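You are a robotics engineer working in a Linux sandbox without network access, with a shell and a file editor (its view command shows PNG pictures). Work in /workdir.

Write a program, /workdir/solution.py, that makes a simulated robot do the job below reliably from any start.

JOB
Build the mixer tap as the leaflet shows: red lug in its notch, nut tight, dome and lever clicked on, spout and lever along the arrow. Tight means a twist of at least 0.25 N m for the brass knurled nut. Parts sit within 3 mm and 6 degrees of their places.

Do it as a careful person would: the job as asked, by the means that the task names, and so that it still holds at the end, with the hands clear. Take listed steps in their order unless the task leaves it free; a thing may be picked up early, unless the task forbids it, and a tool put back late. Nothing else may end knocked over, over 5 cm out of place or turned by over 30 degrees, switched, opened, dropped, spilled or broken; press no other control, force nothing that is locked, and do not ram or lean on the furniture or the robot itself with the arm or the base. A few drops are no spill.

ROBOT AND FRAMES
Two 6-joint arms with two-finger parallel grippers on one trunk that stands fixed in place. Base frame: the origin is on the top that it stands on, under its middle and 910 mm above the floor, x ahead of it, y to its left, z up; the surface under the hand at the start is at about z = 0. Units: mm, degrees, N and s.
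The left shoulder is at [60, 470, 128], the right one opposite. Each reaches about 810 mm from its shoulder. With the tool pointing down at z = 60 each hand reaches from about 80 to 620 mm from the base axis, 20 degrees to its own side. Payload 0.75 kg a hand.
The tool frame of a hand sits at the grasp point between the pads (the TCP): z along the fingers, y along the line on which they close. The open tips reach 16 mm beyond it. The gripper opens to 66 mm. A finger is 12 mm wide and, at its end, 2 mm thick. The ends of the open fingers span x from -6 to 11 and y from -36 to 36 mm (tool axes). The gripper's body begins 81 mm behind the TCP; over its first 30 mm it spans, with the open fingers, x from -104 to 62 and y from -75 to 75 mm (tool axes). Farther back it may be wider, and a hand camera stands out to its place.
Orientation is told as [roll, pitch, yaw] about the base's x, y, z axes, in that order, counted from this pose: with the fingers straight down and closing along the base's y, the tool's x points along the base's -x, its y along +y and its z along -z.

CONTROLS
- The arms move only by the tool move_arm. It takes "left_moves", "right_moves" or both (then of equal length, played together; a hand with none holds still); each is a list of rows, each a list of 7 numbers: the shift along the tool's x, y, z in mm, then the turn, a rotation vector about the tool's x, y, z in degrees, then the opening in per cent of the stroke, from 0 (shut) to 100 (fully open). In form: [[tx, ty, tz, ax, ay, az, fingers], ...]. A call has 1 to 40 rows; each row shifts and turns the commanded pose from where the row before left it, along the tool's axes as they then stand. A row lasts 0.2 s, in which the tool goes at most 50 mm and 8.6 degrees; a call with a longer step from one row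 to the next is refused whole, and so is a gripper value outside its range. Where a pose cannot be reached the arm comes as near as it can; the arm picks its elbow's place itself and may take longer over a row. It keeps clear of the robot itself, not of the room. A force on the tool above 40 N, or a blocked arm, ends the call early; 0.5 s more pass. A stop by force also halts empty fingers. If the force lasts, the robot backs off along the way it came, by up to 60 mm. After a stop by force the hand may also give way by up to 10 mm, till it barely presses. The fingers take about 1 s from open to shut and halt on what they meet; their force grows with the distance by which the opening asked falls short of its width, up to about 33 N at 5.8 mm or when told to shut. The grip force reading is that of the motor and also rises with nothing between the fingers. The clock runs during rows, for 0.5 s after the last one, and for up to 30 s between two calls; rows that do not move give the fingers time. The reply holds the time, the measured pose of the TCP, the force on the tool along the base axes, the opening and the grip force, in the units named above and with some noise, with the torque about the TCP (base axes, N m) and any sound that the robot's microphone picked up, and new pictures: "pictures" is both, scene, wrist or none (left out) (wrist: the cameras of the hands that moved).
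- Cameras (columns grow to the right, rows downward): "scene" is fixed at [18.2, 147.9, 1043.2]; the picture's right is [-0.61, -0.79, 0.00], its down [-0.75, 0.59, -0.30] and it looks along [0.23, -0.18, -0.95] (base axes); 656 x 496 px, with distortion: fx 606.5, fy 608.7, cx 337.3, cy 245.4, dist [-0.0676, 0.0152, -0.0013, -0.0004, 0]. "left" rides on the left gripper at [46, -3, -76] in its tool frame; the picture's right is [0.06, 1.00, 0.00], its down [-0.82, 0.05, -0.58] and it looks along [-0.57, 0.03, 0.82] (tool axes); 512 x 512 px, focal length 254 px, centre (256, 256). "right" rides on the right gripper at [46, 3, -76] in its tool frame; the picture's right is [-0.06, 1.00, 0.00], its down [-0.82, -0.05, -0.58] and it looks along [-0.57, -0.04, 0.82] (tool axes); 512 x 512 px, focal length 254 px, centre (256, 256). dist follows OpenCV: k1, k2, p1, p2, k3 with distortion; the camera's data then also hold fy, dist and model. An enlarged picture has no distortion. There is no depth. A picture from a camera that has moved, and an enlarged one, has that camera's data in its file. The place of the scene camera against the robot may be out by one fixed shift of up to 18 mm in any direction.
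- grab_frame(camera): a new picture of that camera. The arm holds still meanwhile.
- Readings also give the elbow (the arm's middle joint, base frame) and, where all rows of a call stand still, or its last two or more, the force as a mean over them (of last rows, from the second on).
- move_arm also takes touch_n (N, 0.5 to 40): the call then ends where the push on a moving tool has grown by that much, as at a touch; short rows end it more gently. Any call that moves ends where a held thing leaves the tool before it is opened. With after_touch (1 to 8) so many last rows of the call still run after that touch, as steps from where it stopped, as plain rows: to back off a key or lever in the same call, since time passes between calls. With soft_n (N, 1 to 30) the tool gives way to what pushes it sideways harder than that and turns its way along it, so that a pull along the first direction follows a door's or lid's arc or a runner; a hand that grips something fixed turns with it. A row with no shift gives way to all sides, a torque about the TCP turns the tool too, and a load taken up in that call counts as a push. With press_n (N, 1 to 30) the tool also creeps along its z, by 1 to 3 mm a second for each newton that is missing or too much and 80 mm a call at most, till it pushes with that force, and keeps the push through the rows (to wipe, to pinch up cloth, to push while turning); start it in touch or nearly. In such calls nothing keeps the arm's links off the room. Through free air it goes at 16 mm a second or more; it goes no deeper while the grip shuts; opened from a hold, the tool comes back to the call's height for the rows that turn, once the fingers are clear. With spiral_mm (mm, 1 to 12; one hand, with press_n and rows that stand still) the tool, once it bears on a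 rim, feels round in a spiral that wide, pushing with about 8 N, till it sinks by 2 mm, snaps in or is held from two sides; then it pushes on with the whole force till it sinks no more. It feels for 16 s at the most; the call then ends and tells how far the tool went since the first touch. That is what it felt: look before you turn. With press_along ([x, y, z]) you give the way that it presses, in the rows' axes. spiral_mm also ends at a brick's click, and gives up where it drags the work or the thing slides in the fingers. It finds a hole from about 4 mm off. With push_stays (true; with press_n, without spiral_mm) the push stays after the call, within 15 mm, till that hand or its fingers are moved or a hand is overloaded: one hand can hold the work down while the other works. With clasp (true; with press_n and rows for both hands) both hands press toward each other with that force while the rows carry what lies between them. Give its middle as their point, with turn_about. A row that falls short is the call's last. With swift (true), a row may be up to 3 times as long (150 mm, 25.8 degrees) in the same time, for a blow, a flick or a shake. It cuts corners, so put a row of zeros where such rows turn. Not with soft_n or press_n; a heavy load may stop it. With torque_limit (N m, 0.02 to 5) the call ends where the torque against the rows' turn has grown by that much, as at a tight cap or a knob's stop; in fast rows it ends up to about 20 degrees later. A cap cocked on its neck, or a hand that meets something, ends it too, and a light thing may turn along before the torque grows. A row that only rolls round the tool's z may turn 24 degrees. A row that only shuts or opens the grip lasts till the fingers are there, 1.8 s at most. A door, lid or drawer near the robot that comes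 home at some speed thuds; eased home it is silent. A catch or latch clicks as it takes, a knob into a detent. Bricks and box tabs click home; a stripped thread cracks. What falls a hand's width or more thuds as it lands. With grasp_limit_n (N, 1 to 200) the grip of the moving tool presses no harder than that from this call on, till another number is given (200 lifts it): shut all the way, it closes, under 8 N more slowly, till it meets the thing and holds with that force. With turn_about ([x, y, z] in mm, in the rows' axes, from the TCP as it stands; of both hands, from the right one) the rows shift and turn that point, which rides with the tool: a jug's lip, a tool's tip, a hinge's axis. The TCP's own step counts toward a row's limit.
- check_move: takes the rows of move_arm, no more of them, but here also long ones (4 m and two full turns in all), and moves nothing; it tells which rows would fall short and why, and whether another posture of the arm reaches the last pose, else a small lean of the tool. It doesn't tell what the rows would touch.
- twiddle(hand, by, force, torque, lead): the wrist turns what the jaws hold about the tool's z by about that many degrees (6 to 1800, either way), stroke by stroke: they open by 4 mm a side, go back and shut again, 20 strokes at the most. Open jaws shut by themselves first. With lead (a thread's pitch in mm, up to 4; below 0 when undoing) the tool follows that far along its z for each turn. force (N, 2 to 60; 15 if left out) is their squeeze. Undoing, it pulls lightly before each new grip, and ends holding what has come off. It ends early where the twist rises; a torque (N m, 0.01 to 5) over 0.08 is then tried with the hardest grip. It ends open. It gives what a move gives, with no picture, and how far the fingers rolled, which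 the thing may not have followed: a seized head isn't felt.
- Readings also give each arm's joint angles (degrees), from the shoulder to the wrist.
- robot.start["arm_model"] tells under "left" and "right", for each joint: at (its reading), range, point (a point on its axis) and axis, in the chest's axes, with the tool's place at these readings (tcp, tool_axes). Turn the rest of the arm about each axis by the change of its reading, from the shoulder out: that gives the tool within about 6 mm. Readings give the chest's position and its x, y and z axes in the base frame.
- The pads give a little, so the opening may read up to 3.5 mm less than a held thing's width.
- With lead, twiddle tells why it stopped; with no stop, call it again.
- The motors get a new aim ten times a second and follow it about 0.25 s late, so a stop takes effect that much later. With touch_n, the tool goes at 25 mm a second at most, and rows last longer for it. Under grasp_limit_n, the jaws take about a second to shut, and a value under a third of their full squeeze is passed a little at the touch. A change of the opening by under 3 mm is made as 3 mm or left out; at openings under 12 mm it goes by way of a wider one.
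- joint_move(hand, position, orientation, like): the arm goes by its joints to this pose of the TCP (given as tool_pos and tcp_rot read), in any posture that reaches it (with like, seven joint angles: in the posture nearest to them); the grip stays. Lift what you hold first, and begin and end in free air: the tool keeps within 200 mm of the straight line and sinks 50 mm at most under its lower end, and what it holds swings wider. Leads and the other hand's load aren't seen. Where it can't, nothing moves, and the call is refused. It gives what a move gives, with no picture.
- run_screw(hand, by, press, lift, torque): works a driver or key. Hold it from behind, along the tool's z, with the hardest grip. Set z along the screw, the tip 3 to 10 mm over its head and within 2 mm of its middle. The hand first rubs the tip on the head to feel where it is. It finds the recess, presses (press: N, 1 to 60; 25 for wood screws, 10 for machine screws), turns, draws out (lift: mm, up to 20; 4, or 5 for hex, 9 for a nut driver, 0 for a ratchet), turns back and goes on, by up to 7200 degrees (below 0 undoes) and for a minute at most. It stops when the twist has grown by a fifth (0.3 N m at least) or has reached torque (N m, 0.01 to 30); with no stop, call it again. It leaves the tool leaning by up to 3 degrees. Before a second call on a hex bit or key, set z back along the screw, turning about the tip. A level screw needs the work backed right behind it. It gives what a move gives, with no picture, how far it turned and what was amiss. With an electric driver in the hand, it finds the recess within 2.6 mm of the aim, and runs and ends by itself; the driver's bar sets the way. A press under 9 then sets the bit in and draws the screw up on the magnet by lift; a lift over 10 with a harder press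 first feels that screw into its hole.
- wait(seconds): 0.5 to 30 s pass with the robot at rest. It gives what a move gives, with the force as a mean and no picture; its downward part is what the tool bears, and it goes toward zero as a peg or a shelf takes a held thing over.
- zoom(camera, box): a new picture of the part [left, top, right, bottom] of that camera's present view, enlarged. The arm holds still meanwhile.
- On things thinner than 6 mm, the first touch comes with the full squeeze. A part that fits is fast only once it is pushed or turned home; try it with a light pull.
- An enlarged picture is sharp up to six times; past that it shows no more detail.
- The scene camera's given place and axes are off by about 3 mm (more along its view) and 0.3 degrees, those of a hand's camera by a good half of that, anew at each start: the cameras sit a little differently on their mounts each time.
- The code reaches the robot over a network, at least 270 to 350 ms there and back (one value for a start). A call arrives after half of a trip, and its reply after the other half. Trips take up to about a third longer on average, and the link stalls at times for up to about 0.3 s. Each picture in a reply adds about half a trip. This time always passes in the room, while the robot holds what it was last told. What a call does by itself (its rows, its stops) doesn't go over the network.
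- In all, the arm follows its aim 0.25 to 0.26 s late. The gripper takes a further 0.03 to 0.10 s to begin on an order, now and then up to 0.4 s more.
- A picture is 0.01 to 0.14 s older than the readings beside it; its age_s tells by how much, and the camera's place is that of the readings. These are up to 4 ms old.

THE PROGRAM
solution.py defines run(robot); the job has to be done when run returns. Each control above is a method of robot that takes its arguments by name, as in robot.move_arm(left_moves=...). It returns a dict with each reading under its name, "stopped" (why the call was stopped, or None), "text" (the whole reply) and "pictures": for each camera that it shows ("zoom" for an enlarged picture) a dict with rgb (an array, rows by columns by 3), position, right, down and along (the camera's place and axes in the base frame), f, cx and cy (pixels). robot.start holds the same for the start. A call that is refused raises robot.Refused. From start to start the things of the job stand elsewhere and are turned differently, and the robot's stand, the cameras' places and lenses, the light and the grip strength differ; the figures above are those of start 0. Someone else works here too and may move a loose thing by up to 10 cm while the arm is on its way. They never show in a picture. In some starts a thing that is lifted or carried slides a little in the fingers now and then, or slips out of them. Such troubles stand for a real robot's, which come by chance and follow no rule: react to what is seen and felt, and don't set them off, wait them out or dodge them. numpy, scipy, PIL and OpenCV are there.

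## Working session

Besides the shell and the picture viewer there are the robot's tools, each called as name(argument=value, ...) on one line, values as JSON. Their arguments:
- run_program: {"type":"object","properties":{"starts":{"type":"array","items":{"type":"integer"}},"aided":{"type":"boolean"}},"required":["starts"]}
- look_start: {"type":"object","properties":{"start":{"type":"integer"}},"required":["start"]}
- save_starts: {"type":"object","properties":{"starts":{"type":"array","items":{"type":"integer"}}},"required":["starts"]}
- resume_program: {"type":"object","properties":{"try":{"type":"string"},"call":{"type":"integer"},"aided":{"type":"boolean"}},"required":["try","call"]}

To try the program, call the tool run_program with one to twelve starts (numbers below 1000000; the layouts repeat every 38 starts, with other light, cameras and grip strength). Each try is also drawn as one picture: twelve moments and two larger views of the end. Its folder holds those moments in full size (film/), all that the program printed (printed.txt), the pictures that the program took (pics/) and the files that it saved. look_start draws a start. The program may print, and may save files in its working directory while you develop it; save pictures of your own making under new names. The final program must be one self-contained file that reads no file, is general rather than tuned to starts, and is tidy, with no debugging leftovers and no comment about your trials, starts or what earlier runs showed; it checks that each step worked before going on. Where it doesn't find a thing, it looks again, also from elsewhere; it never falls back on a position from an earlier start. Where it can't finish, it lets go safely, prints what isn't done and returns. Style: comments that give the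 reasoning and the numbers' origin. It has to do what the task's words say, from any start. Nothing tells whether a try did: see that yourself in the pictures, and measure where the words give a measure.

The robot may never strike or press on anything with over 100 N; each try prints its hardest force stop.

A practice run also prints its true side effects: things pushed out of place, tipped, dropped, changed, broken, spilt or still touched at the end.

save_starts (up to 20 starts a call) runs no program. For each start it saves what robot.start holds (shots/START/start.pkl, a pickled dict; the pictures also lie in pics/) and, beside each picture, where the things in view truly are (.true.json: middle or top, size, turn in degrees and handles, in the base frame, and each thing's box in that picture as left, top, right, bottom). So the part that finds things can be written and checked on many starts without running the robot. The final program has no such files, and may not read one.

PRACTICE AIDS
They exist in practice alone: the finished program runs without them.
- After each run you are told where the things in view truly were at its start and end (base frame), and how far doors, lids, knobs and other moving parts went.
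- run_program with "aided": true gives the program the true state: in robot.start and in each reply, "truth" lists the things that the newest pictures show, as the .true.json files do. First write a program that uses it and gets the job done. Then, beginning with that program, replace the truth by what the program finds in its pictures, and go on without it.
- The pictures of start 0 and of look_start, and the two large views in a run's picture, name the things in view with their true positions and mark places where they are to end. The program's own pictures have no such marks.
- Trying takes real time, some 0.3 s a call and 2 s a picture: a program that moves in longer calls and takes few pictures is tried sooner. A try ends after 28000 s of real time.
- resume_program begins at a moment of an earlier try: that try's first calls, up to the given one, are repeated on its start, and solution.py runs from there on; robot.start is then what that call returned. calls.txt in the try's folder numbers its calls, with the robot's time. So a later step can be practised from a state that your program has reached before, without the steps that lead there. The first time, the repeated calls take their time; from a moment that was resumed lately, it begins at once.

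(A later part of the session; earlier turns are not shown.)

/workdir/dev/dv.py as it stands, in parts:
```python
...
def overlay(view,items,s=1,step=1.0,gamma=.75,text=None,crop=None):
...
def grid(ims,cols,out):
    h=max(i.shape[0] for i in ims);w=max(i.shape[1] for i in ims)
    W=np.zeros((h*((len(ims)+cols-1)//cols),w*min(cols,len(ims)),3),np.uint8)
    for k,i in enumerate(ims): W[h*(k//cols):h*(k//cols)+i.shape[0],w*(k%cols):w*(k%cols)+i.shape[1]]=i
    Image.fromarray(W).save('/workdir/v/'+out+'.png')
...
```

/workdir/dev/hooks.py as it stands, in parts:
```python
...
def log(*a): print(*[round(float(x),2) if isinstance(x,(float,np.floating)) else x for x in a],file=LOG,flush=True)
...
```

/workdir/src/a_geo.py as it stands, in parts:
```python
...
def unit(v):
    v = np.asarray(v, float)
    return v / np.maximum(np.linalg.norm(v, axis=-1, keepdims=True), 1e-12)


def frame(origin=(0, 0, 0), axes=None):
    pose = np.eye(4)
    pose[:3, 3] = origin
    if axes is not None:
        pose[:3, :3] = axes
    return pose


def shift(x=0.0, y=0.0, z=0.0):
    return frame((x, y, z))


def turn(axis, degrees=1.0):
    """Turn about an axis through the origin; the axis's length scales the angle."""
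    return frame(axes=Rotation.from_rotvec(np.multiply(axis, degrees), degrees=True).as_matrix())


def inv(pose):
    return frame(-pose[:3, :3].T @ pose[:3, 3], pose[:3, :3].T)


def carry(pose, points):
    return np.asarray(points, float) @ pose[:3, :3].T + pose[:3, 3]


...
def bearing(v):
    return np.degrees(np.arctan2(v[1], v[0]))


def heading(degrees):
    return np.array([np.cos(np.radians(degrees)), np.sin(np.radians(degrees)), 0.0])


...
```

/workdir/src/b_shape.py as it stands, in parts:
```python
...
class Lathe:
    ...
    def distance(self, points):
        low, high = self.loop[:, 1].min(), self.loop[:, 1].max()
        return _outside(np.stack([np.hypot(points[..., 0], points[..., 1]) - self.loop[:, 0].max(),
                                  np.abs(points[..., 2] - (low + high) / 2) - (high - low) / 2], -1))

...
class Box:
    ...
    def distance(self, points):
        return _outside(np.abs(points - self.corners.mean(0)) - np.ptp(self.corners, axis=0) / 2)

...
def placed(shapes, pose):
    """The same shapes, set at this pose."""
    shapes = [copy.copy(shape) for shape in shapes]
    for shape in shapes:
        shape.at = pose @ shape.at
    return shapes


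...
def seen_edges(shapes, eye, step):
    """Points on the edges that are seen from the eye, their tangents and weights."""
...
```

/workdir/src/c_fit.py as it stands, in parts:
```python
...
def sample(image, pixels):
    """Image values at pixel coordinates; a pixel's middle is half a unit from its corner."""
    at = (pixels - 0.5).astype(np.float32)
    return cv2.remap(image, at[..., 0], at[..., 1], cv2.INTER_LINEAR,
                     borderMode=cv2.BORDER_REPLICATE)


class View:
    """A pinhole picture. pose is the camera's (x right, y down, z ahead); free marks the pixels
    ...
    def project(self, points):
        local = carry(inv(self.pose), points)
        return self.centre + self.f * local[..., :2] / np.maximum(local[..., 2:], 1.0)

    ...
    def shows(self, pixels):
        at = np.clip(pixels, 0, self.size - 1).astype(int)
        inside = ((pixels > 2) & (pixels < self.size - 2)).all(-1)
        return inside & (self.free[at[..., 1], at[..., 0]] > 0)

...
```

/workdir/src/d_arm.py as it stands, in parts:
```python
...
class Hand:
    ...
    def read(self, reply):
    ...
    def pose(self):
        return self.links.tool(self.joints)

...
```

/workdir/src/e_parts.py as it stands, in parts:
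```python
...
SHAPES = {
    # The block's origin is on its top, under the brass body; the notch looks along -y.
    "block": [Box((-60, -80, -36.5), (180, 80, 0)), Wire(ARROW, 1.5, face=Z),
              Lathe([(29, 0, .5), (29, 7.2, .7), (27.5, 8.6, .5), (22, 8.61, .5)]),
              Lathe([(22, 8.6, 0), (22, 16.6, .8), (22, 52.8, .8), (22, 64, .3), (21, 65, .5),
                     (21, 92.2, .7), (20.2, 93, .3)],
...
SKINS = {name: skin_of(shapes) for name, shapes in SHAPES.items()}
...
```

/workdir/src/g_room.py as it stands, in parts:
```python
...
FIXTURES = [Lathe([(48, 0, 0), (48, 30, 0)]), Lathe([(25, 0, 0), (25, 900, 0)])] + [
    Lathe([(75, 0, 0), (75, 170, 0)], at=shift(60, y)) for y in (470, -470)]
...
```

run_program(starts=[5,12], aided=true)

```text
start 5: the program ran to its end; ended at 76 s after 40 calls; force stops 0; side effects: none; picture: runs/016_start5/film.png
truly, at the start (base frame, mm): tap body block middle [308.0, 5.0, 84.0], turned -151.0 degrees; tap cartridge middle [94.0, 307.0, 16.0], turned -93.0 degrees; swivel spout middle [272.0, -270.0, 30.0], turned 16.0 degrees; brass knurled nut middle [227.0, 360.0, 22.0], turned -127.0 degrees; chrome dome cover middle [299.0, 209.0, 36.0], turned -89.0 degrees; tap lever middle [350.0, 305.0, 28.0], turned 16.0 degrees; tap parts board middle [296.0, 14.0, 40.0], turned -89.0 degrees; tap leaflet middle [567.0, -132.0, 133.0], turned -91.0 degrees
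truly, at the end (base frame, mm): tap body block middle [308.0, 5.0, 84.0], turned -151.0 degrees; tap cartridge middle [94.0, 307.0, 16.0], turned -93.0 degrees; swivel spout middle [272.0, -270.0, 30.0], turned 16.0 degrees; brass knurled nut middle [227.0, 360.0, 22.0], turned -127.0 degrees; chrome dome cover middle [299.0, 209.0, 36.0], turned -89.0 degrees; tap lever middle [350.0, 305.0, 28.0], turned 16.0 degrees; tap parts board middle [296.0, 14.0, 40.0], turned -89.0 degrees; tap leaflet middle [567.0, -132.0, 133.0], turned -91.0 degrees

start 12: the program ran to its end; ended at 78 s after 40 calls; force stops 0; side effects: none; picture: runs/016_start12/film.png
truly, at the start (base frame, mm): tap body block middle [201.0, 4.0, 84.0], turned -92.0 degrees; tap cartridge middle [58.0, 135.0, 16.0], turned -100.0 degrees; swivel spout middle [285.0, -242.0, 30.0], turned -13.0 degrees; brass knurled nut middle [279.0, 269.0, 23.0], turned 134.0 degrees; chrome dome cover middle [280.0, 171.0, 36.0], turned 179.0 degrees; tap lever middle [352.0, 294.0, 28.0], turned 87.0 degrees; tap parts board middle [241.0, 2.0, 40.0], turned -92.0 degrees; tap leaflet middle [555.0, 12.0, 133.0], turned -83.0 degrees
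truly, at the end (base frame, mm): tap body block middle [201.0, 4.0, 84.0], turned -92.0 degrees; tap cartridge middle [58.0, 135.0, 16.0], turned -100.0 degrees; swivel spout middle [285.0, -242.0, 30.0], turned -13.0 degrees; brass knurled nut middle [279.0, 269.0, 23.0], turned 134.0 degrees; chrome dome cover middle [280.0, 171.0, 36.0], turned 179.0 degrees; tap lever middle [352.0, 294.0, 28.0], turned 87.0 degrees; tap parts board middle [241.0, 2.0, 40.0], turned -92.0 degrees; tap leaflet middle [555.0, 12.0, 133.0], turned -83.0 degrees
```

```bash
cd /workdir && cat runs/016_start5/log.txt runs/016_start12/log.txt && cat > dev/sv.py <<'E'
exec(open('/workdir/dev/dv.py').read())
def untab(d):
    v=View(d,d['pose']);v.free=np.unpackbits(d['free'])[:v.rgb.shape[0]*v.rgb.shape[1]].reshape(v.rgb.shape[:2]);return v
def survey(s):
    f=sorted(glob.glob(f'/workdir/runs/*_start{s}/survey.pkl'))[-1]
    D,B,T=pickle.load(open(f,'rb'));V=[]
    for d in D:
        v=untab(d);v.tag,v.handname,v.raw=d['tag'],d['hand'],d['raw'];V.append(v)
    return V,B,T
E
python3 - <<'E'
exec(open('/workdir/dev/sv.py').read())
V,B,T=survey(12)
grid([cv2.resize(overlay(v,[(SHAPES['block'],B)]),(320,320),interpolation=cv2.INTER_AREA) for v in V],5,'a')
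E
```

```text
left seat [ 1.42 -1.05  1.94  0.11  0.44 -0.02] 0.73
 block 0.4 [-5.13 -6.47 -2.33 -1.37 -0.58  0.82]
 block 0.44 [-8.29 -7.08 -5.85 -1.56 -0.3   1.06]
 block 0.36 [-10.58  -8.51  -0.32  -1.6    0.38   1.28]
 block 0.4 [-7.11 -8.58 -1.53 -1.83 -0.34  0.75]
right seat [-2.16 -1.48  1.59 -0.18  0.3  -0.15] 0.67
 block 0.38 [ -6.5  -22.09   6.16  -2.11   2.2    0.5 ]
 block 0.42 [-10.24 -18.34   7.84  -2.65   2.81  -0.78]
 block 0.49 [-13.08 -14.85   7.08  -1.39   1.99  -1.67]
 block 0.47 [-12.88 -14.41   7.43  -1.46   1.96  -1.53]
B [-6.11  9.38  0.74  0.42  0.7  -0.62] rms [1.41 0.53 1.66 1.2  1.28 1.58 0.51 0.14] [ 0.69  0.13 -0.13 -0.5  -2.11 -1.09] [-1.63  0.16 -0.34 -0.79  2.77 -1.95]
left seat [ 1.45 -1.69 -2.33  0.17  0.31  0.07] 0.69
 block 0.35 [ 3.8   0.84 -0.73  0.48 -0.77 -3.55]
 block 0.4 [ 2.61  2.5   1.58  1.49  0.04 -3.17]
 block 0.37 [ 1.09  2.15 -1.12  0.36  0.29 -3.14]
 block 0.23 [ 0.11  0.48 -2.42  0.48  1.02 -4.1 ]
right seat [-1.19 -0.9   3.15 -0.16  0.38 -0.15] 0.71
 block 0.37 [-14.1    2.92   0.01   2.47   1.44   0.07]
 block 0.43 [-10.56   2.3    4.73   1.93   1.29  -0.07]
 block 0.47 [-12.85   3.29  -2.22   1.12   1.67  -0.98]
 block 0.37 [-11.81   1.32   0.64   1.67   1.31  -0.07]
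B [ 4.14 -1.39 -0.6   0.46 -0.38 -1.19] rms [1.36 1.6  1.34 2.8  2.58 0.82 2.01 1.56] [ 0.37 -0.37  0.56 -0.13 -0.56  2.65] [-0.61 -0.26 -0.21  0.78  2.53  0.7 ]
```

View /workdir/v/a.png

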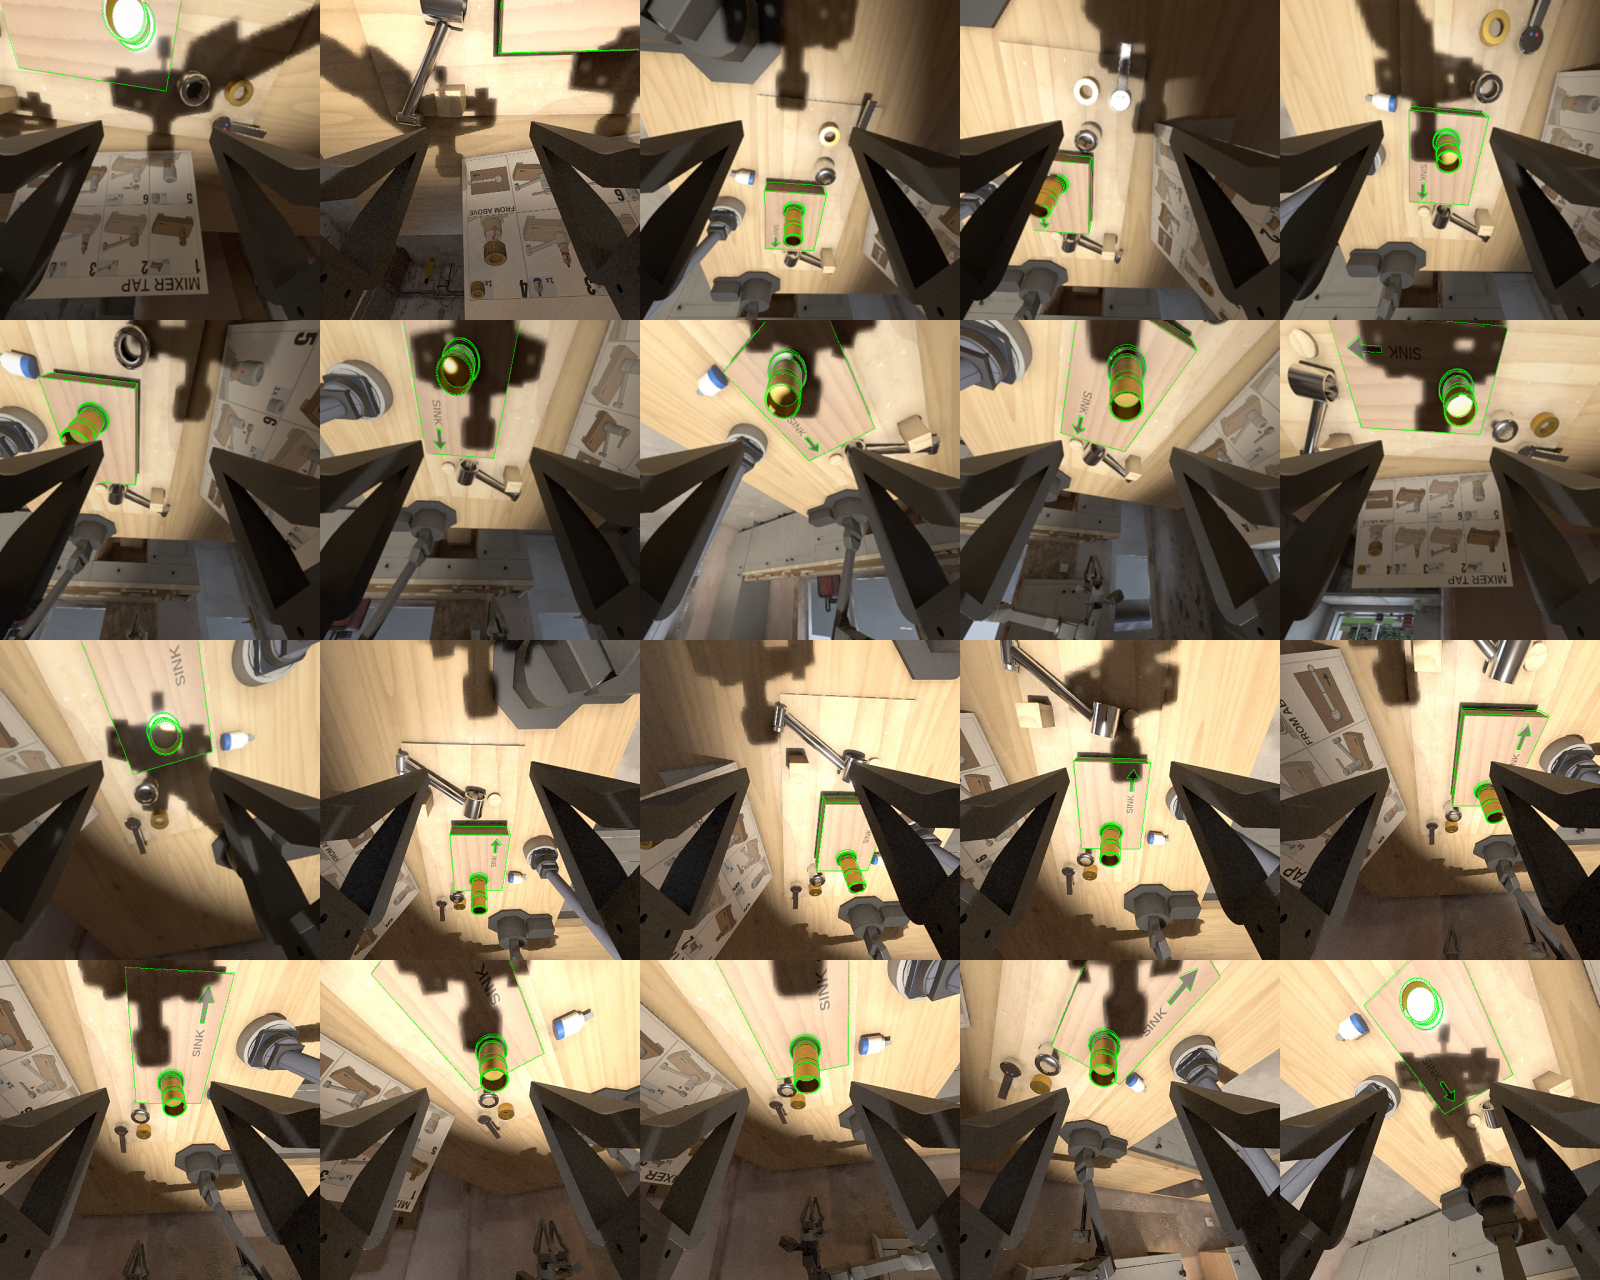

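run_program(starts=[0,1,7,8,11,14,18,25,29,32,33,37], aided=true)

```text
start 0: the program ran to its end; ended at 81 s after 40 calls; force stops 0; side effects: none; picture: runs/017_start0/film.png
truly, at the start (base frame, mm): tap body block middle [226.0, -31.0, 84.0], turned -19.0 degrees; tap cartridge middle [195.0, 138.0, 42.0], turned -85.0 degrees; swivel spout middle [295.0, -255.0, 34.0], turned 154.0 degrees; brass knurled nut middle [258.0, 241.0, 23.0], turned 177.0 degrees; chrome dome cover middle [295.0, 152.0, 36.0], turned 71.0 degrees; tap lever middle [344.0, 345.0, 28.0], turned 91.0 degrees; tap parts board middle [289.0, -15.0, 40.0], turned -91.0 degrees; tap leaflet middle [612.0, -30.0, 133.0], turned -98.0 degrees
truly, at the end (base frame, mm): tap body block middle [226.0, -31.0, 84.0], turned -19.0 degrees; tap cartridge middle [195.0, 138.0, 42.0], turned -85.0 degrees; swivel spout middle [295.0, -255.0, 34.0], turned 154.0 degrees; brass knurled nut middle [258.0, 241.0, 23.0], turned 177.0 degrees; chrome dome cover middle [295.0, 152.0, 36.0], turned 71.0 degrees; tap lever middle [344.0, 345.0, 28.0], turned 91.0 degrees; tap parts board middle [289.0, -15.0, 40.0], turned -91.0 degrees

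start 1: the program ran to its end; ended at 75 s after 40 calls; force stops 0; side effects: none; picture: runs/017_start1/film.png
truly, at the start (base frame, mm): tap body block middle [330.0, -11.0, 84.0], turned 6.0 degrees; tap cartridge middle [170.0, -59.0, 42.0], turned 93.0 degrees; swivel spout middle [256.0, -276.0, 27.0], turned -92.0 degrees; brass knurled nut middle [435.0, 355.0, 19.0], turned -5.0 degrees; chrome dome cover middle [132.0, 79.0, 33.0], turned -169.0 degrees; tap lever middle [322.0, 352.0, 19.0], turned -34.0 degrees; tap parts board middle [296.0, 0.0, 40.0], turned -90.0 degrees; tap leaflet middle [589.0, 30.0, 133.0], turned -86.0 degrees
truly, at the end (base frame, mm): tap body block middle [330.0, -11.0, 84.0], turned 6.0 degrees; tap cartridge middle [170.0, -59.0, 42.0], turned 93.0 degrees; swivel spout middle [256.0, -276.0, 27.0], turned -92.0 degrees; brass knurled nut middle [435.0, 355.0, 19.0], turned -5.0 degrees; chrome dome cover middle [132.0, 79.0, 33.0], turned -169.0 degrees; tap lever middle [322.0, 352.0, 19.0], turned -34.0 degrees; tap parts board middle [296.0, 0.0, 40.0], turned -90.0 degrees; tap leaflet middle [589.0, 30.0, 133.0], turned -86.0 degrees

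start 7: the program ran to its end; ended at 79 s after 40 calls; force stops 0; side effects: none; picture: runs/017_start7/film.png
truly, at the start (base frame, mm): tap body block middle [256.0, 0.0, 84.0], turned -90.0 degrees; tap cartridge middle [78.0, 126.0, 18.0], turned 94.0 degrees; swivel spout middle [238.0, -264.0, 29.0], turned -141.0 degrees; brass knurled nut middle [279.0, 294.0, 23.0], turned -169.0 degrees; chrome dome cover middle [301.0, 195.0, 36.0], turned -90.0 degrees; tap lever middle [222.0, 376.0, 19.0], turned 171.0 degrees; tap parts board middle [296.0, 0.0, 40.0], turned -90.0 degrees; tap leaflet middle [611.0, -32.0, 133.0], turned -82.0 degrees
truly, at the end (base frame, mm): tap body block middle [256.0, 0.0, 84.0], turned -90.0 degrees; tap cartridge middle [78.0, 126.0, 18.0], turned 94.0 degrees; swivel spout middle [238.0, -264.0, 29.0], turned -141.0 degrees; brass knurled nut middle [279.0, 294.0, 23.0], turned -169.0 degrees; chrome dome cover middle [301.0, 195.0, 36.0], turned -90.0 degrees; tap lever middle [222.0, 376.0, 19.0], turned 171.0 degrees; tap parts board middle [296.0, 0.0, 40.0], turned -90.0 degrees; tap leaflet middle [611.0, -32.0, 133.0], turned -82.0 degrees

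start 8: the program ran to its end; ended at 76 s after 40 calls; force stops 0; side effects: none; picture: runs/017_start8/film.png
truly, at the start (base frame, mm): tap body block middle [291.0, 25.0, 84.0], turned 3.0 degrees; tap cartridge middle [192.0, 220.0, 42.0], turned 84.0 degrees; swivel spout middle [289.0, -304.0, 26.0], turned 99.0 degrees; brass knurled nut middle [278.0, 250.0, 23.0], turned 39.0 degrees; chrome dome cover middle [178.0, -105.0, 36.0], turned 5.0 degrees; tap lever middle [271.0, 335.0, 14.0], turned 1.0 degrees; tap parts board middle [263.0, -28.0, 40.0], turned -97.0 degrees; tap leaflet middle [604.0, -84.0, 133.0], turned -86.0 degrees
truly, at the end (base frame, mm): tap body block middle [291.0, 25.0, 84.0], turned 3.0 degrees; tap cartridge middle [192.0, 220.0, 42.0], turned 84.0 degrees; swivel spout middle [289.0, -304.0, 26.0], turned 99.0 degrees; brass knurled nut middle [278.0, 250.0, 23.0], turned 39.0 degrees; chrome dome cover middle [178.0, -105.0, 36.0], turned 5.0 degrees; tap lever middle [271.0, 335.0, 14.0], turned 1.0 degrees; tap parts board middle [263.0, -28.0, 40.0], turned -97.0 degrees; tap leaflet middle [604.0, -84.0, 133.0], turned -86.0 degrees

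start 11: the program ran to its end; ended at 75 s after 40 calls; force stops 0; side effects: none; picture: runs/017_start11/film.png
truly, at the start (base frame, mm): tap body block middle [226.0, -52.0, 84.0], turned 38.0 degrees; swivel spout middle [326.0, -283.0, 30.0], turned 28.0 degrees; brass knurled nut middle [242.0, 372.0, 14.0], turned -128.0 degrees; chrome dome cover middle [339.0, 138.0, 36.0], turned -15.0 degrees; tap lever middle [363.0, 397.0, 19.0], turned 64.0 degrees; tap parts board middle [290.0, -26.0, 40.0], turned -92.0 degrees; tap leaflet middle [599.0, 81.0, 133.0], turned -81.0 degrees
truly, at the end (base frame, mm): tap body block middle [226.0, -52.0, 84.0], turned 38.0 degrees; tap cartridge middle [88.0, 196.0, 17.0], turned -90.0 degrees; swivel spout middle [326.0, -283.0, 30.0], turned 28.0 degrees; brass knurled nut middle [242.0, 372.0, 14.0], turned -128.0 degrees; chrome dome cover middle [339.0, 138.0, 36.0], turned -15.0 degrees; tap lever middle [363.0, 397.0, 19.0], turned 64.0 degrees; tap parts board middle [290.0, -26.0, 40.0], turned -92.0 degrees

start 14: the program ran to its end; ended at 70 s after 39 calls; force stops 0; side effects: none; picture: runs/017_start14/film.png
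truly, at the start (base frame, mm): tap body block middle [290.0, 28.0, 84.0], turned -180.0 degrees; tap cartridge middle [174.0, 222.0, 42.0], turned -89.0 degrees; swivel spout middle [325.0, -190.0, 30.0], turned 119.0 degrees; brass knurled nut middle [335.0, 261.0, 23.0], turned -65.0 degrees; chrome dome cover middle [153.0, 359.0, 32.0], turned -68.0 degrees; tap lever middle [451.0, 281.0, 28.0], turned -16.0 degrees; tap parts board middle [293.0, 12.0, 40.0], turned -91.0 degrees
truly, at the end (base frame, mm): tap body block middle [290.0, 28.0, 84.0], turned -180.0 degrees; tap cartridge middle [174.0, 222.0, 42.0], turned -89.0 degrees; swivel spout middle [325.0, -190.0, 30.0], turned 119.0 degrees; brass knurled nut middle [335.0, 261.0, 23.0], turned -65.0 degrees; chrome dome cover middle [153.0, 359.0, 32.0], turned -68.0 degrees; tap lever middle [451.0, 281.0, 28.0], turned -16.0 degrees; tap parts board middle [293.0, 12.0, 40.0], turned -91.0 degrees; tap leaflet middle [590.0, -26.0, 133.0], turned -94.0 degrees

start 18: the program ran to its end; ended at 73 s after 40 calls; force stops 0; side effects: none; picture: runs/017_start18/film.png
truly, at the start (base frame, mm): tap body block middle [208.0, -57.0, 84.0], turned -139.0 degrees; tap cartridge middle [143.0, 357.0, 33.0], turned 178.0 degrees; swivel spout middle [260.0, -262.0, 30.0], turned 88.0 degrees; brass knurled nut middle [265.0, 335.0, 20.0], turned 74.0 degrees; chrome dome cover middle [296.0, 171.0, 36.0], turned -97.0 degrees; tap lever middle [427.0, 308.0, 15.0], turned -28.0 degrees; tap parts board middle [266.0, -22.0, 40.0], turned -97.0 degrees; tap leaflet middle [599.0, -57.0, 133.0], turned -92.0 degrees
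truly, at the end (base frame, mm): tap body block middle [208.0, -57.0, 84.0], turned -139.0 degrees; tap cartridge middle [143.0, 357.0, 33.0], turned 178.0 degrees; swivel spout middle [260.0, -262.0, 30.0], turned 88.0 degrees; brass knurled nut middle [265.0, 335.0, 20.0], turned 74.0 degrees; chrome dome cover middle [296.0, 171.0, 36.0], turned -97.0 degrees; tap lever middle [427.0, 308.0, 15.0], turned -28.0 degrees; tap parts board middle [266.0, -22.0, 40.0], turned -97.0 degrees; tap leaflet middle [599.0, -57.0, 133.0], turned -92.0 degrees

start 25: the program ran to its end; ended at 76 s after 40 calls; force stops 0; side effects: none; picture: runs/017_start25/film.png
truly, at the start (base frame, mm): tap body block middle [188.0, 14.0, 80.0], turned -174.0 degrees; tap cartridge middle [138.0, 263.0, 42.0], turned 115.0 degrees; swivel spout middle [293.0, -228.0, 67.0], turned 2.0 degrees; brass knurled nut middle [210.0, 328.0, 19.0], turned -11.0 degrees; chrome dome cover middle [250.0, -134.0, 36.0], turned -56.0 degrees; tap lever middle [349.0, 336.0, 15.0], turned 166.0 degrees; tap parts board middle [279.0, -28.0, 40.0], turned -88.0 degrees
truly, at the end (base frame, mm): tap body block middle [188.0, 14.0, 80.0], turned -174.0 degrees; tap cartridge middle [138.0, 263.0, 42.0], turned 115.0 degrees; swivel spout middle [293.0, -228.0, 67.0], turned 2.0 degrees; brass knurled nut middle [210.0, 328.0, 19.0], turned -11.0 degrees; chrome dome cover middle [250.0, -134.0, 36.0], turned -56.0 degrees; tap lever middle [349.0, 336.0, 15.0], turned 166.0 degrees; tap parts board middle [279.0, -28.0, 40.0], turned -88.0 degrees; tap leaflet middle [577.0, -6.0, 133.0], turned -90.0 degrees

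start 29: the program ran to its end; ended at 78 s after 40 calls; force stops 0; side effects: none; picture: runs/017_start29/film.png
truly, at the start (base frame, mm): tap body block middle [295.0, -18.0, 84.0], turned 139.0 degrees; tap cartridge middle [460.0, 385.0, 18.0], turned -8.0 degrees; swivel spout middle [317.0, -294.0, 35.0], turned 161.0 degrees; brass knurled nut middle [219.0, 248.0, 23.0], turned 114.0 degrees; chrome dome cover middle [339.0, 181.0, 36.0], turned -5.0 degrees; tap lever middle [335.0, 293.0, 28.0], turned -79.0 degrees; tap parts board middle [304.0, -17.0, 40.0], turned -91.0 degrees; tap leaflet middle [612.0, -17.0, 133.0], turned -94.0 degrees
truly, at the end (base frame, mm): tap body block middle [295.0, -18.0, 84.0], turned 139.0 degrees; tap cartridge middle [460.0, 385.0, 18.0], turned -8.0 degrees; swivel spout middle [317.0, -294.0, 35.0], turned 161.0 degrees; brass knurled nut middle [219.0, 248.0, 23.0], turned 114.0 degrees; chrome dome cover middle [339.0, 181.0, 36.0], turned -5.0 degrees; tap lever middle [335.0, 293.0, 28.0], turned -79.0 degrees; tap parts board middle [304.0, -17.0, 40.0], turned -91.0 degrees; tap leaflet middle [612.0, -17.0, 133.0], turned -94.0 degrees

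start 32: the program ran to its end; ended at 78 s after 40 calls; force stops 0; side effects: none; picture: runs/017_start32/film.png
truly, at the start (base frame, mm): tap body block middle [253.0, -28.0, 84.0], turned -88.0 degrees; tap cartridge middle [82.0, 76.0, 19.0], turned 92.0 degrees; swivel spout middle [266.0, -275.0, 30.0], turned 117.0 degrees; brass knurled nut middle [226.0, 282.0, 23.0], turned -178.0 degrees; chrome dome cover middle [290.0, 169.0, 36.0], turned -88.0 degrees; tap lever middle [392.0, 251.0, 28.0], turned 75.0 degrees; tap parts board middle [293.0, -26.0, 40.0], turned -88.0 degrees; tap leaflet middle [598.0, -102.0, 133.0], turned -83.0 degrees
truly, at the end (base frame, mm): tap body block middle [253.0, -28.0, 84.0], turned -88.0 degrees; tap cartridge middle [82.0, 76.0, 19.0], turned 92.0 degrees; swivel spout middle [266.0, -275.0, 30.0], turned 117.0 degrees; brass knurled nut middle [226.0, 282.0, 23.0], turned -178.0 degrees; chrome dome cover middle [290.0, 169.0, 36.0], turned -88.0 degrees; tap lever middle [392.0, 251.0, 28.0], turned 75.0 degrees; tap parts board middle [293.0, -26.0, 40.0], turned -88.0 degrees; tap leaflet middle [598.0, -102.0, 133.0], turned -83.0 degrees

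start 33: the program ran to its end; ended at 76 s after 40 calls; force stops 0; side effects: none; picture: runs/017_start33/film.png
truly, at the start (base frame, mm): tap body block middle [194.0, -76.0, 80.0], turned -177.0 degrees; tap cartridge middle [147.0, 50.0, 42.0], turned -70.0 degrees; swivel spout middle [245.0, -226.0, 30.0], turned 22.0 degrees; brass knurled nut middle [240.0, 372.0, 14.0], turned -27.0 degrees; chrome dome cover middle [304.0, 101.0, 36.0], turned 155.0 degrees; tap lever middle [411.0, 373.0, 13.0], turned 90.0 degrees; tap parts board middle [290.0, -12.0, 40.0], turned -91.0 degrees; tap leaflet middle [595.0, -11.0, 133.0], turned -101.0 degrees
truly, at the end (base frame, mm): tap body block middle [194.0, -76.0, 80.0], turned -177.0 degrees; tap cartridge middle [147.0, 50.0, 42.0], turned -70.0 degrees; swivel spout middle [245.0, -226.0, 30.0], turned 22.0 degrees; brass knurled nut middle [240.0, 372.0, 14.0], turned -27.0 degrees; chrome dome cover middle [304.0, 101.0, 36.0], turned 155.0 degrees; tap lever middle [411.0, 373.0, 13.0], turned 90.0 degrees; tap parts board middle [290.0, -12.0, 40.0], turned -91.0 degrees

start 37: the program ran to its end; ended at 79 s after 40 calls; force stops 0; side effects: none; picture: runs/017_start37/film.png
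truly, at the start (base frame, mm): tap body block middle [220.0, -35.0, 84.0], turned -111.0 degrees; tap cartridge middle [169.0, 213.0, 42.0], turned 56.0 degrees; swivel spout middle [314.0, -338.0, 25.0], turned -58.0 degrees; brass knurled nut middle [354.0, 234.0, 23.0], turned 114.0 degrees; chrome dome cover middle [311.0, 156.0, 36.0], turned -93.0 degrees; tap lever middle [232.0, 437.0, 19.0], turned 144.0 degrees; tap parts board middle [294.0, -38.0, 40.0], turned -93.0 degrees; tap leaflet middle [586.0, 20.0, 133.0], turned -94.0 degrees
truly, at the end (base frame, mm): tap body block middle [220.0, -35.0, 84.0], turned -111.0 degrees; tap cartridge middle [169.0, 213.0, 42.0], turned 56.0 degrees; swivel spout middle [314.0, -338.0, 25.0], turned -58.0 degrees; brass knurled nut middle [354.0, 234.0, 23.0], turned 114.0 degrees; chrome dome cover middle [311.0, 156.0, 36.0], turned -93.0 degrees; tap lever middle [232.0, 437.0, 19.0], turned 144.0 degrees; tap parts board middle [294.0, -38.0, 40.0], turned -93.0 degrees; tap leaflet middle [586.0, 20.0, 133.0], turned -94.0 degrees
```

```bash
cd /workdir && grep -h "^B" runs/017_*/log.txt | cut -c1-150; cat > dev/det0.py <<'E'
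exec(open('/workdir/dev/sv.py').read())
CELL=2.5;XS=np.arange(-40,600,CELL);YS=np.arange(-560,560,CELL)
def field(views,z,solids=()):
    P=np.stack([*np.meshgrid(XS,YS,indexing='ij'),np.full((len(XS),len(YS)),z)],-1)
    tot=np.zeros(P.shape[:2],np.complex64);W=np.zeros(P.shape[:2],np.float32);col=0
    for v in views:
        px=v.project(P);ray=P-v.pose[:3,3];d=np.linalg.norm(ray,axis=-1)
        w=cv2.erode(v.shows(px).astype(np.uint8),np.ones((5,5)))*(-ray[...,2]/d)**4
        im=sample(cv2.GaussianBlur(np.log(v.rgb.astype(np.float32)+25),(0,0),.7),px)
        gx,gy=cv2.Sobel(im,-1,0,1,scale=.25),cv2.Sobel(im,-1,1,0,scale=.25)
        g=gx+1j*gy
        tot+=w*(g*g).mean(-1)/((np.abs(g)**2).mean(-1)+.12**2);W+=w;col=col+w[...,None]*im
    return tot/(W+.3),W,np.exp(col/(W[...,None]+1e-6))-25
s=int(sys.argv[1]);V,B,T=survey(s);ims=[]
for z in (9,33,63):
    t=time.time();F,W,c=field(V,z);print(time.time()-t)
    h=np.dstack([(np.angle(F)/np.pi*90+90),np.full(F.shape,255),np.clip(np.abs(F)*400,0,255)]).astype(np.uint8)
    ims+=[cv2.resize(x[::-1,::-1],None,fx=1.7,fy=1.7) for x in(np.clip(c,0,255).astype(np.uint8),cv2.cvtColor(h,cv2.COLOR_HSV2RGB))]
grid(ims,2,'a')
E
python3 dev/det0.py 8
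```

```text
B [ 2.99  2.21 -2.22  0.07 -0.16  0.31] rms [0.93 0.88 0.59 1.98 2.39 1.16 2.1  1.67] [ 0.52  0.29  0.32 -2.88 -0.13 -1.04] [ 0.16 -0.36  0.45  1.73 -
B [15.94 -2.27  0.42  0.18 -0.96 -0.6 ] rms [2.77 0.29 0.89 0.73 1.15 1.39 2.48 2.7 ] [-0.98 -0.28  0.01  2.39 -3.41 -0.54] [-2.26 -0.69  0.24  3.21 -
B [-0.11  0.39 -0.99  0.37 -0.4   0.29] rms [2.21 0.37 0.45 0.98 1.13 1.41 1.21 1.24] [-1.51 -0.13  0.04  3.03  1.73  1.44] [ 0.39  0.36  0.12 -2.03  
B [-3.32  0.78 -0.77  0.26  0.27 -0.3 ] rms [1.22 0.88 1.34 2.05 0.94 0.67 1.02 0.87] [ 0.71  0.01  0.87 -2.05 -1.51 -1.43] [-1.28  0.18 -0.05  1.27  
B [-0.82  1.98  1.51  0.43  0.21 -0.62] rms [1.06 0.29 0.51 0.48 1.47 2.03 0.66 1.09] [ 0.34  0.01 -0.   -0.22 -0.7   1.15] [-2.13 -0.17 -0.1   3.48  
B [-10.54  -1.47  -1.51   0.29   3.15   0.09] rms [1.04 1.07 1.34 2.95 2.22 0.93 0.43 2.06] [-0.62  0.05  0.56 -1.49 -0.44 -2.44] [-1.93 -0.23  0.25  
B [-6.25 -2.94  2.42 -0.71  0.85 -1.14] rms [1.44 1.51 2.24 1.67 1.24 0.44 1.68 1.18] [ 0.47  0.19 -0.53 -2.38 -0.2  -6.37] [-0.26 -0.32 -0.1  -1.04  
B [-2.69 -7.94  0.27 -0.23  0.61 -0.93] rms [ 0.93  2.15 19.33  3.07  1.44  1.16  1.09  3.23] [-1.85 -0.3  -0.3   6.24  3.14  0.22] [ 1.81 -0.11  0.49
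B [-4.96 -2.53 -0.35 -0.09  3.04  0.05] rms [1.44 0.38 0.67 0.74 1.43 1.56 0.68 1.19] [-0.48  0.02 -0.1  -0.66  1.65  2.26] [-1.02  0.03  0.11  3.65 -
B [-0.37  8.26  1.05  1.02 -0.08 -0.11] rms [1.38 0.89 1.45 2.33 2.42 0.99 1.17 1.42] [-0.35 -0.33  0.13  0.35 -0.98 -1.03] [-2.1  -0.53 -0.26  3.42  
B [ 0.69 16.13  0.26  0.18  0.08 -1.06] rms [0.94 1.97 0.71 1.14 1.52 1.48 2.09 1.94] [-0.25  0.2  -0.02  0.15 -3.41 -1.32] [-1.11  0.55 -0.91  0.39 -
B [ 0.03  5.35 -2.31  0.26  0.16 -0.23] rms [1.37 0.63 1.02 1.19 1.47 0.61 1.81 2.04] [ 0.72  0.67  0.09 -3.73  0.83 -3.42] [-1.05  0.36  0.32  2.97  
0.42542552947998047
0.4206199645996094
0.4062216281890869
```

View /workdir/v/a.png

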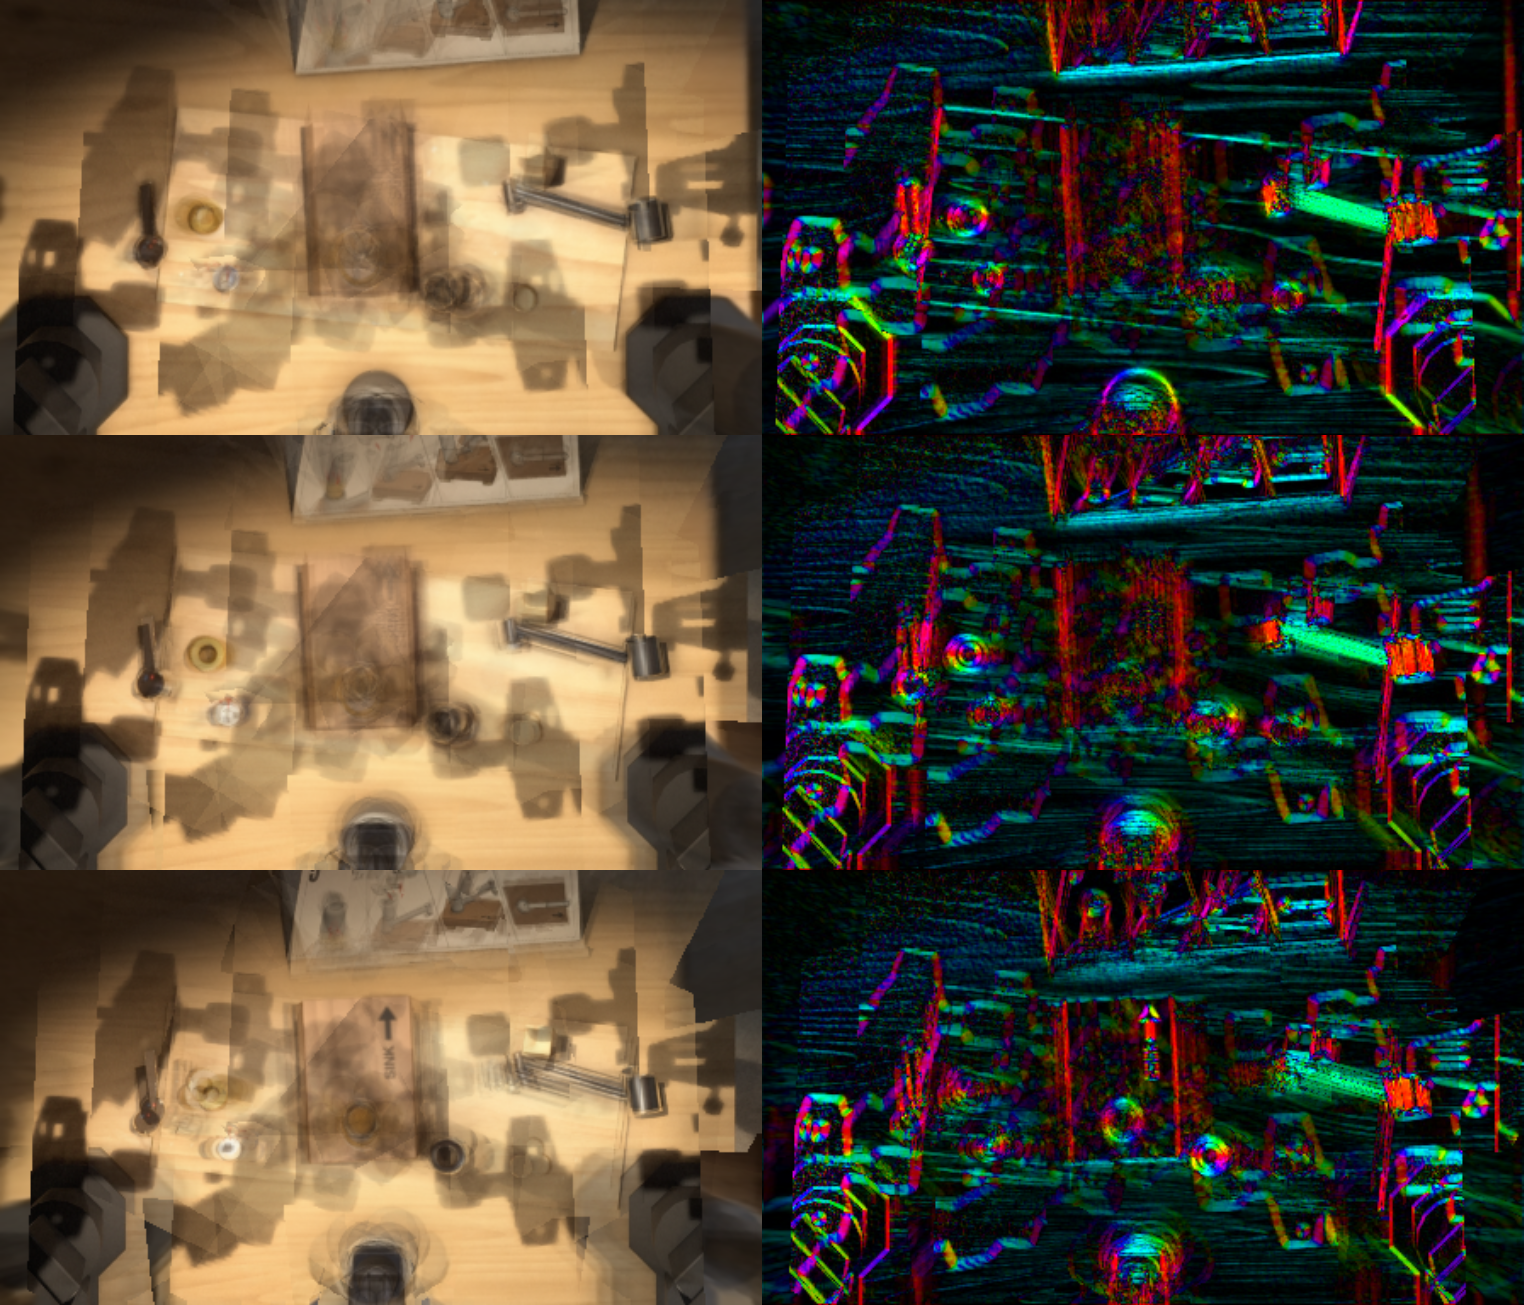

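```bash
cd /workdir && cat > src/i_search.py <<'E'
# ---------------------------------------------------------------------------------------------
# Searching the top: all pictures are laid onto level planes, where a thing's edges coincide
# at their true height while shadows and things at other heights blur
# ---------------------------------------------------------------------------------------------
CELL, LEVEL = 2.5, 6.0
UPRIGHT, OVER, SIDE, FLANK = np.eye(4), turn(X, 180), turn(X, 90), turn(X, -90)
# How each thing may lie, and the steps in which its heading is tried (some 4 mm at its far end).
STANCES = {
    "block": [(UPRIGHT, 3)], "leaflet": [(UPRIGHT, 2)], "post": [(UPRIGHT, 10)],
    "spout": [(UPRIGHT, 4), (SIDE, 4), (FLANK, 4)],
    "cartridge": [(UPRIGHT, 360), (SIDE, 12)],
    "nut": [(UPRIGHT, 360), (OVER, 360), (SIDE, 15)],
    "dome": [(UPRIGHT, 360), (OVER, 360), (SIDE, 12)],
    "lever": [(UPRIGHT, 8), (OVER @ turn(Y, 12), 8), (SIDE, 8), (FLANK, 8)],
}


def resting(name, stance, floor):
    """The thing in this stance on a level floor, its middle over the origin."""
    points = carry(stance, SKINS[name])
    middle = (points.min(0) + points.max(0)) / 2
    return shift(-middle[0], -middle[1], floor - points[:, 2].min()) @ stance


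class Ground:
    """The edges of many views over a patch of the top, between two corners."""

    def __init__(self, views, low, high):
        self.views, self.low = views, np.array(low, float)
        axes = [np.arange(a, b, CELL) for a, b in zip(low, high)]
        self.cells = np.stack(np.meshgrid(*axes, [0.0], indexing="ij"), -1)[:, :, 0]
        self.logs = [cv2.GaussianBlur(np.log(view.rgb.astype(np.float32) + 25), (0, 0), 0.7)
                     for view in views]
        self.levels = {}

    def level(self, k):
        """Evidence of an edge in each of 8 directions, at the k-th height. Directions are
        averaged as doubled angles, in which those that disagree cancel. Steep views count most."""
        if k not in self.levels:
            points = self.cells + k * LEVEL * Z
            total, cover = 0, 0.3
            for view, image in zip(self.views, self.logs):
                pixels = view.project(points)
                weight = cv2.erode(view.shows(pixels).astype(np.uint8), np.ones((5, 5))) * np.maximum(
                    unit(view.pose[:3, 3] - points)[..., 2], 0).astype(np.float32) ** 4
                flat = sample(image, pixels)
                gx, gy = (cv2.Sobel(flat, -1, j, 1 - j, scale=0.25) for j in (0, 1))
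                xx, yy, xy = (cv2.transform(g, np.full((1, 3), 1 / 3)) for g in (gx * gx, gy * gy, gx * gy))
                total = total + weight * (xx - yy + 2j * xy) / (xx + yy + 0.12 ** 2)
                cover = cover + weight
            self.levels[k] = [np.pad(np.real(total / cover * np.exp(-1j * np.pi * d / 4)).astype(np.float32), 110)
                              for d in range(8)]
        return self.levels[k]

    def match(self, name, pose, headings):
        """For each cell the best score of the thing's edges, as seen from above, and its heading."""
        points, tangents, weights = seen_edges(placed(SHAPES[name], pose), 2000 * Z, 3.0)
        weights = np.cumsum(weights * (np.abs(tangents[:, 2]) < 0.7))
        chosen = np.searchsorted(weights, (np.arange(100) + 0.5) * weights[-1] / 100)
        rows, columns = self.cells.shape[:2]
        best, best_heading = np.full((2, rows, columns), -1, np.float32)
        for angle in headings:
            spots = np.round(carry(turn(Z, angle), points[chosen]) / [CELL, CELL, LEVEL]).astype(int)
            normals = np.round((bearing(tangents[chosen].T) + angle + 90) / 22.5).astype(int) % 8
            score = np.zeros((rows, columns), np.float32)
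            for (i, j, k), d in zip(spots + [110, 110, 0], normals):
                score += self.level(k)[d][i:i + rows, j:j + columns]
            best_heading[score > best] = angle
            best = np.maximum(best, score)
        return best / 100, best_heading

    def peaks(self, name, pose, headings, allowed, count):
        score, angles = self.match(name, pose, headings)
        score[~allowed | (score < cv2.dilate(score, np.ones((13, 13))))] = 0
        cells = zip(*np.unravel_index(np.argsort(-score, None)[:count], score.shape))
        return [(score[at], frame(self.cells[at]) @ turn(Z, angles[at]) @ pose) for at in cells if score[at] > 0]
E
cat > dev/det1.py <<'E'
exec(open('/workdir/dev/sv.py').read())
NAMES={'tap body block':'block','tap cartridge':'cartridge','swivel spout':'spout','brass knurled nut':'nut','chrome dome cover':'dome','tap lever':'lever','tap leaflet':'leaflet','tap parts board':'board'}
def mid(name,P): p=carry(P,SKINS[name]);return (p.min(0)+p.max(0))/2
for s in map(int,sys.argv[1:]):
    V,B,T=survey(s);t0=time.time();G=Ground(V,(0,-520),(560,520))
    off=B[:2,3]+60*B[:2,0]-np.array(T['block']['centre'][:2])
    ok=np.ones(G.cells.shape[:2],bool)
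    for sh in FIXTURES+placed(SHAPES['block'][:1],B): ok&=sh.distance(carry(inv(sh.at),G.cells+40*Z*(sh not in FIXTURES)))>10
    out=[]
    for name in ('spout','cartridge','nut','dome','lever'):
        C=[]
        for k,(st,step) in enumerate(STANCES[name]):
            C+=[(sc,k,P) for sc,P in G.peaks(name,resting(name,st,6),range(0,360,step),ok,8)]
        C.sort(key=lambda c:-c[0]);c=np.array(T[name]['centre'][:2])+off
        hit=[(i,k,round(float(sc),2)) for i,(sc,k,P) in enumerate(C) if np.linalg.norm(mid(name,P)[:2]-c)<16]
        wrong=[(k,round(float(sc),2)) for sc,k,P in C if np.linalg.norm(mid(name,P)[:2]-c)>=16]
        out.append(f"{name[:3]} t{T[name]['tilt']} {hit[:2]} w{wrong[0]}")
    print(s,round(time.time()-t0),' | '.join(out),flush=True)
E
(python3 dev/det1.py 0 1 5 7 8 11 12 > /tmp/a.txt & python3 dev/det1.py 14 18 25 29 32 33 37 > /tmp/b.txt; wait; cat /tmp/a.txt /tmp/b.txt | tr -d ' ' )
```

```text
06spot90[(0,2,0.3),(1,1,0.29)]w(0,0.29)|cart0[(1,0,0.24),(6,1,0.19)]w(1,0.24)|nutt0[(0,0,0.63),(1,1,0.49)]w(2,0.4)|domt0[(0,0,0.42),(1,1,0.38)]w(2,0.31)|levt0[(4,2,0.41),(6,3,0.4)]w(3,0.54)
16spot90[(0,1,0.33),(4,2,0.23)]w(1,0.25)|cart0[(9,0,0.18)]w(1,0.22)|nutt12[(6,0,0.36),(9,1,0.25)]w(2,0.55)|domt13[(2,0,0.36),(6,1,0.26)]w(2,0.39)|levt0[(3,1,0.34),(5,2,0.32)]w(3,0.54)
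56spot90[(1,1,0.29),(10,2,0.24)]w(0,0.3)|cart90[(7,1,0.19)]w(1,0.23)|nutt21[(1,1,0.43),(2,0,0.41)]w(2,0.44)|domt0[(0,0,0.41),(1,1,0.36)]w(1,0.33)|levt0[(2,3,0.35),(11,2,0.32)]w(2,0.56)
76spot90[(0,2,0.26),(1,1,0.25)]w(0,0.25)|cart90[]w(1,0.25)|nutt0[(0,0,0.44),(4,1,0.37)]w(2,0.41)|domt0[(0,0,0.33),(2,1,0.3)]w(0,0.31)|levt0[(6,3,0.35),(8,1,0.33)]w(2,0.5)
86spot86[(5,1,0.27),(14,2,0.23)]w(0,0.3)|cart0[(6,0,0.21)]w(1,0.31)|nutt0[(0,0,0.56),(3,1,0.47)]w(2,0.56)|domt0[(0,0,0.54),(2,1,0.37)]w(2,0.46)|levt30[(7,1,0.35),(15,3,0.32)]w(3,0.56)
115spot90[(8,1,0.27),(12,2,0.21)]w(0,0.35)|cart90[(1,1,0.23)]w(1,0.25)|nutt0[(0,0,0.53),(2,1,0.48)]w(2,0.48)|domt0[(0,0,0.45),(1,1,0.44)]w(0,0.33)|levt0[(3,1,0.43),(5,0,0.39)]w(2,0.55)
126spot90[(0,1,0.32),(10,2,0.27)]w(0,0.31)|cart90[(0,1,0.22)]w(0,0.22)|nutt0[(0,0,0.59),(1,1,0.49)]w(2,0.48)|domt0[(0,0,0.46),(1,1,0.44)]w(2,0.34)|levt0[(3,2,0.41),(4,3,0.41)]w(2,0.55)
146spot90[(0,1,0.32)]w(2,0.26)|cart0[(8,0,0.19)]w(1,0.22)|nutt0[(0,0,0.54),(2,1,0.46)]w(2,0.5)|domt11[(0,0,0.38),(3,2,0.33)]w(2,0.34)|levt0[(8,2,0.35),(11,0,0.34)]w(3,0.59)
186spot90[(0,1,0.37),(11,2,0.25)]w(0,0.33)|cart0[(6,0,0.2),(8,1,0.2)]w(1,0.25)|nutt15[(1,0,0.46),(8,1,0.38)]w(2,0.52)|domt0[(0,0,0.47),(1,1,0.42)]w(1,0.34)|levt34[(7,1,0.34),(22,0,0.25)]w(3,0.56)
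256spot0[(0,0,0.43),(1,1,0.28)]w(0,0.27)|cart0[(10,0,0.16)]w(1,0.22)|nutt13[(1,0,0.37),(4,1,0.33)]w(2,0.38)|domt0[(0,0,0.39),(3,2,0.3)]w(1,0.36)|levt33[(24,1,0.23),(30,0,0.19)]w(3,0.42)
296spot90[(0,1,0.33),(3,2,0.26)]w(0,0.27)|cart90[(0,1,0.22)]w(1,0.21)|nutt0[(0,0,0.48),(2,1,0.4)]w(2,0.47)|domt0[(0,0,0.45),(1,1,0.33)]w(2,0.3)|levt0[(9,2,0.32),(16,1,0.27)]w(2,0.53)
325spot90[(5,2,0.2),(11,0,0.17)]w(1,0.25)|cart90[(1,1,0.2),(14,0,0.1)]w(1,0.23)|nutt0[(0,0,0.4),(4,1,0.35)]w(2,0.37)|domt0[(0,0,0.32),(4,1,0.27)]w(0,0.3)|levt0[(18,1,0.21),(23,0,0.19)]w(3,0.48)
335spot90[(8,1,0.26),(10,2,0.23)]w(0,0.29)|cart0[(2,1,0.2),(3,0,0.2)]w(1,0.24)|nutt0[(0,0,0.5),(3,1,0.42)]w(2,0.46)|domt0[(0,0,0.42),(1,1,0.41)]w(2,0.32)|levt20[(8,1,0.32),(17,0,0.27)]w(3,0.53)
376spot90[(7,1,0.31)]w(0,0.32)|cart0[(10,0,0.17)]w(1,0.22)|nutt0[(0,0,0.51),(3,1,0.43)]w(2,0.47)|domt0[(0,0,0.45),(1,1,0.42)]w(2,0.35)|levt0[(4,3,0.37),(6,2,0.35)]w(2,0.53)
```

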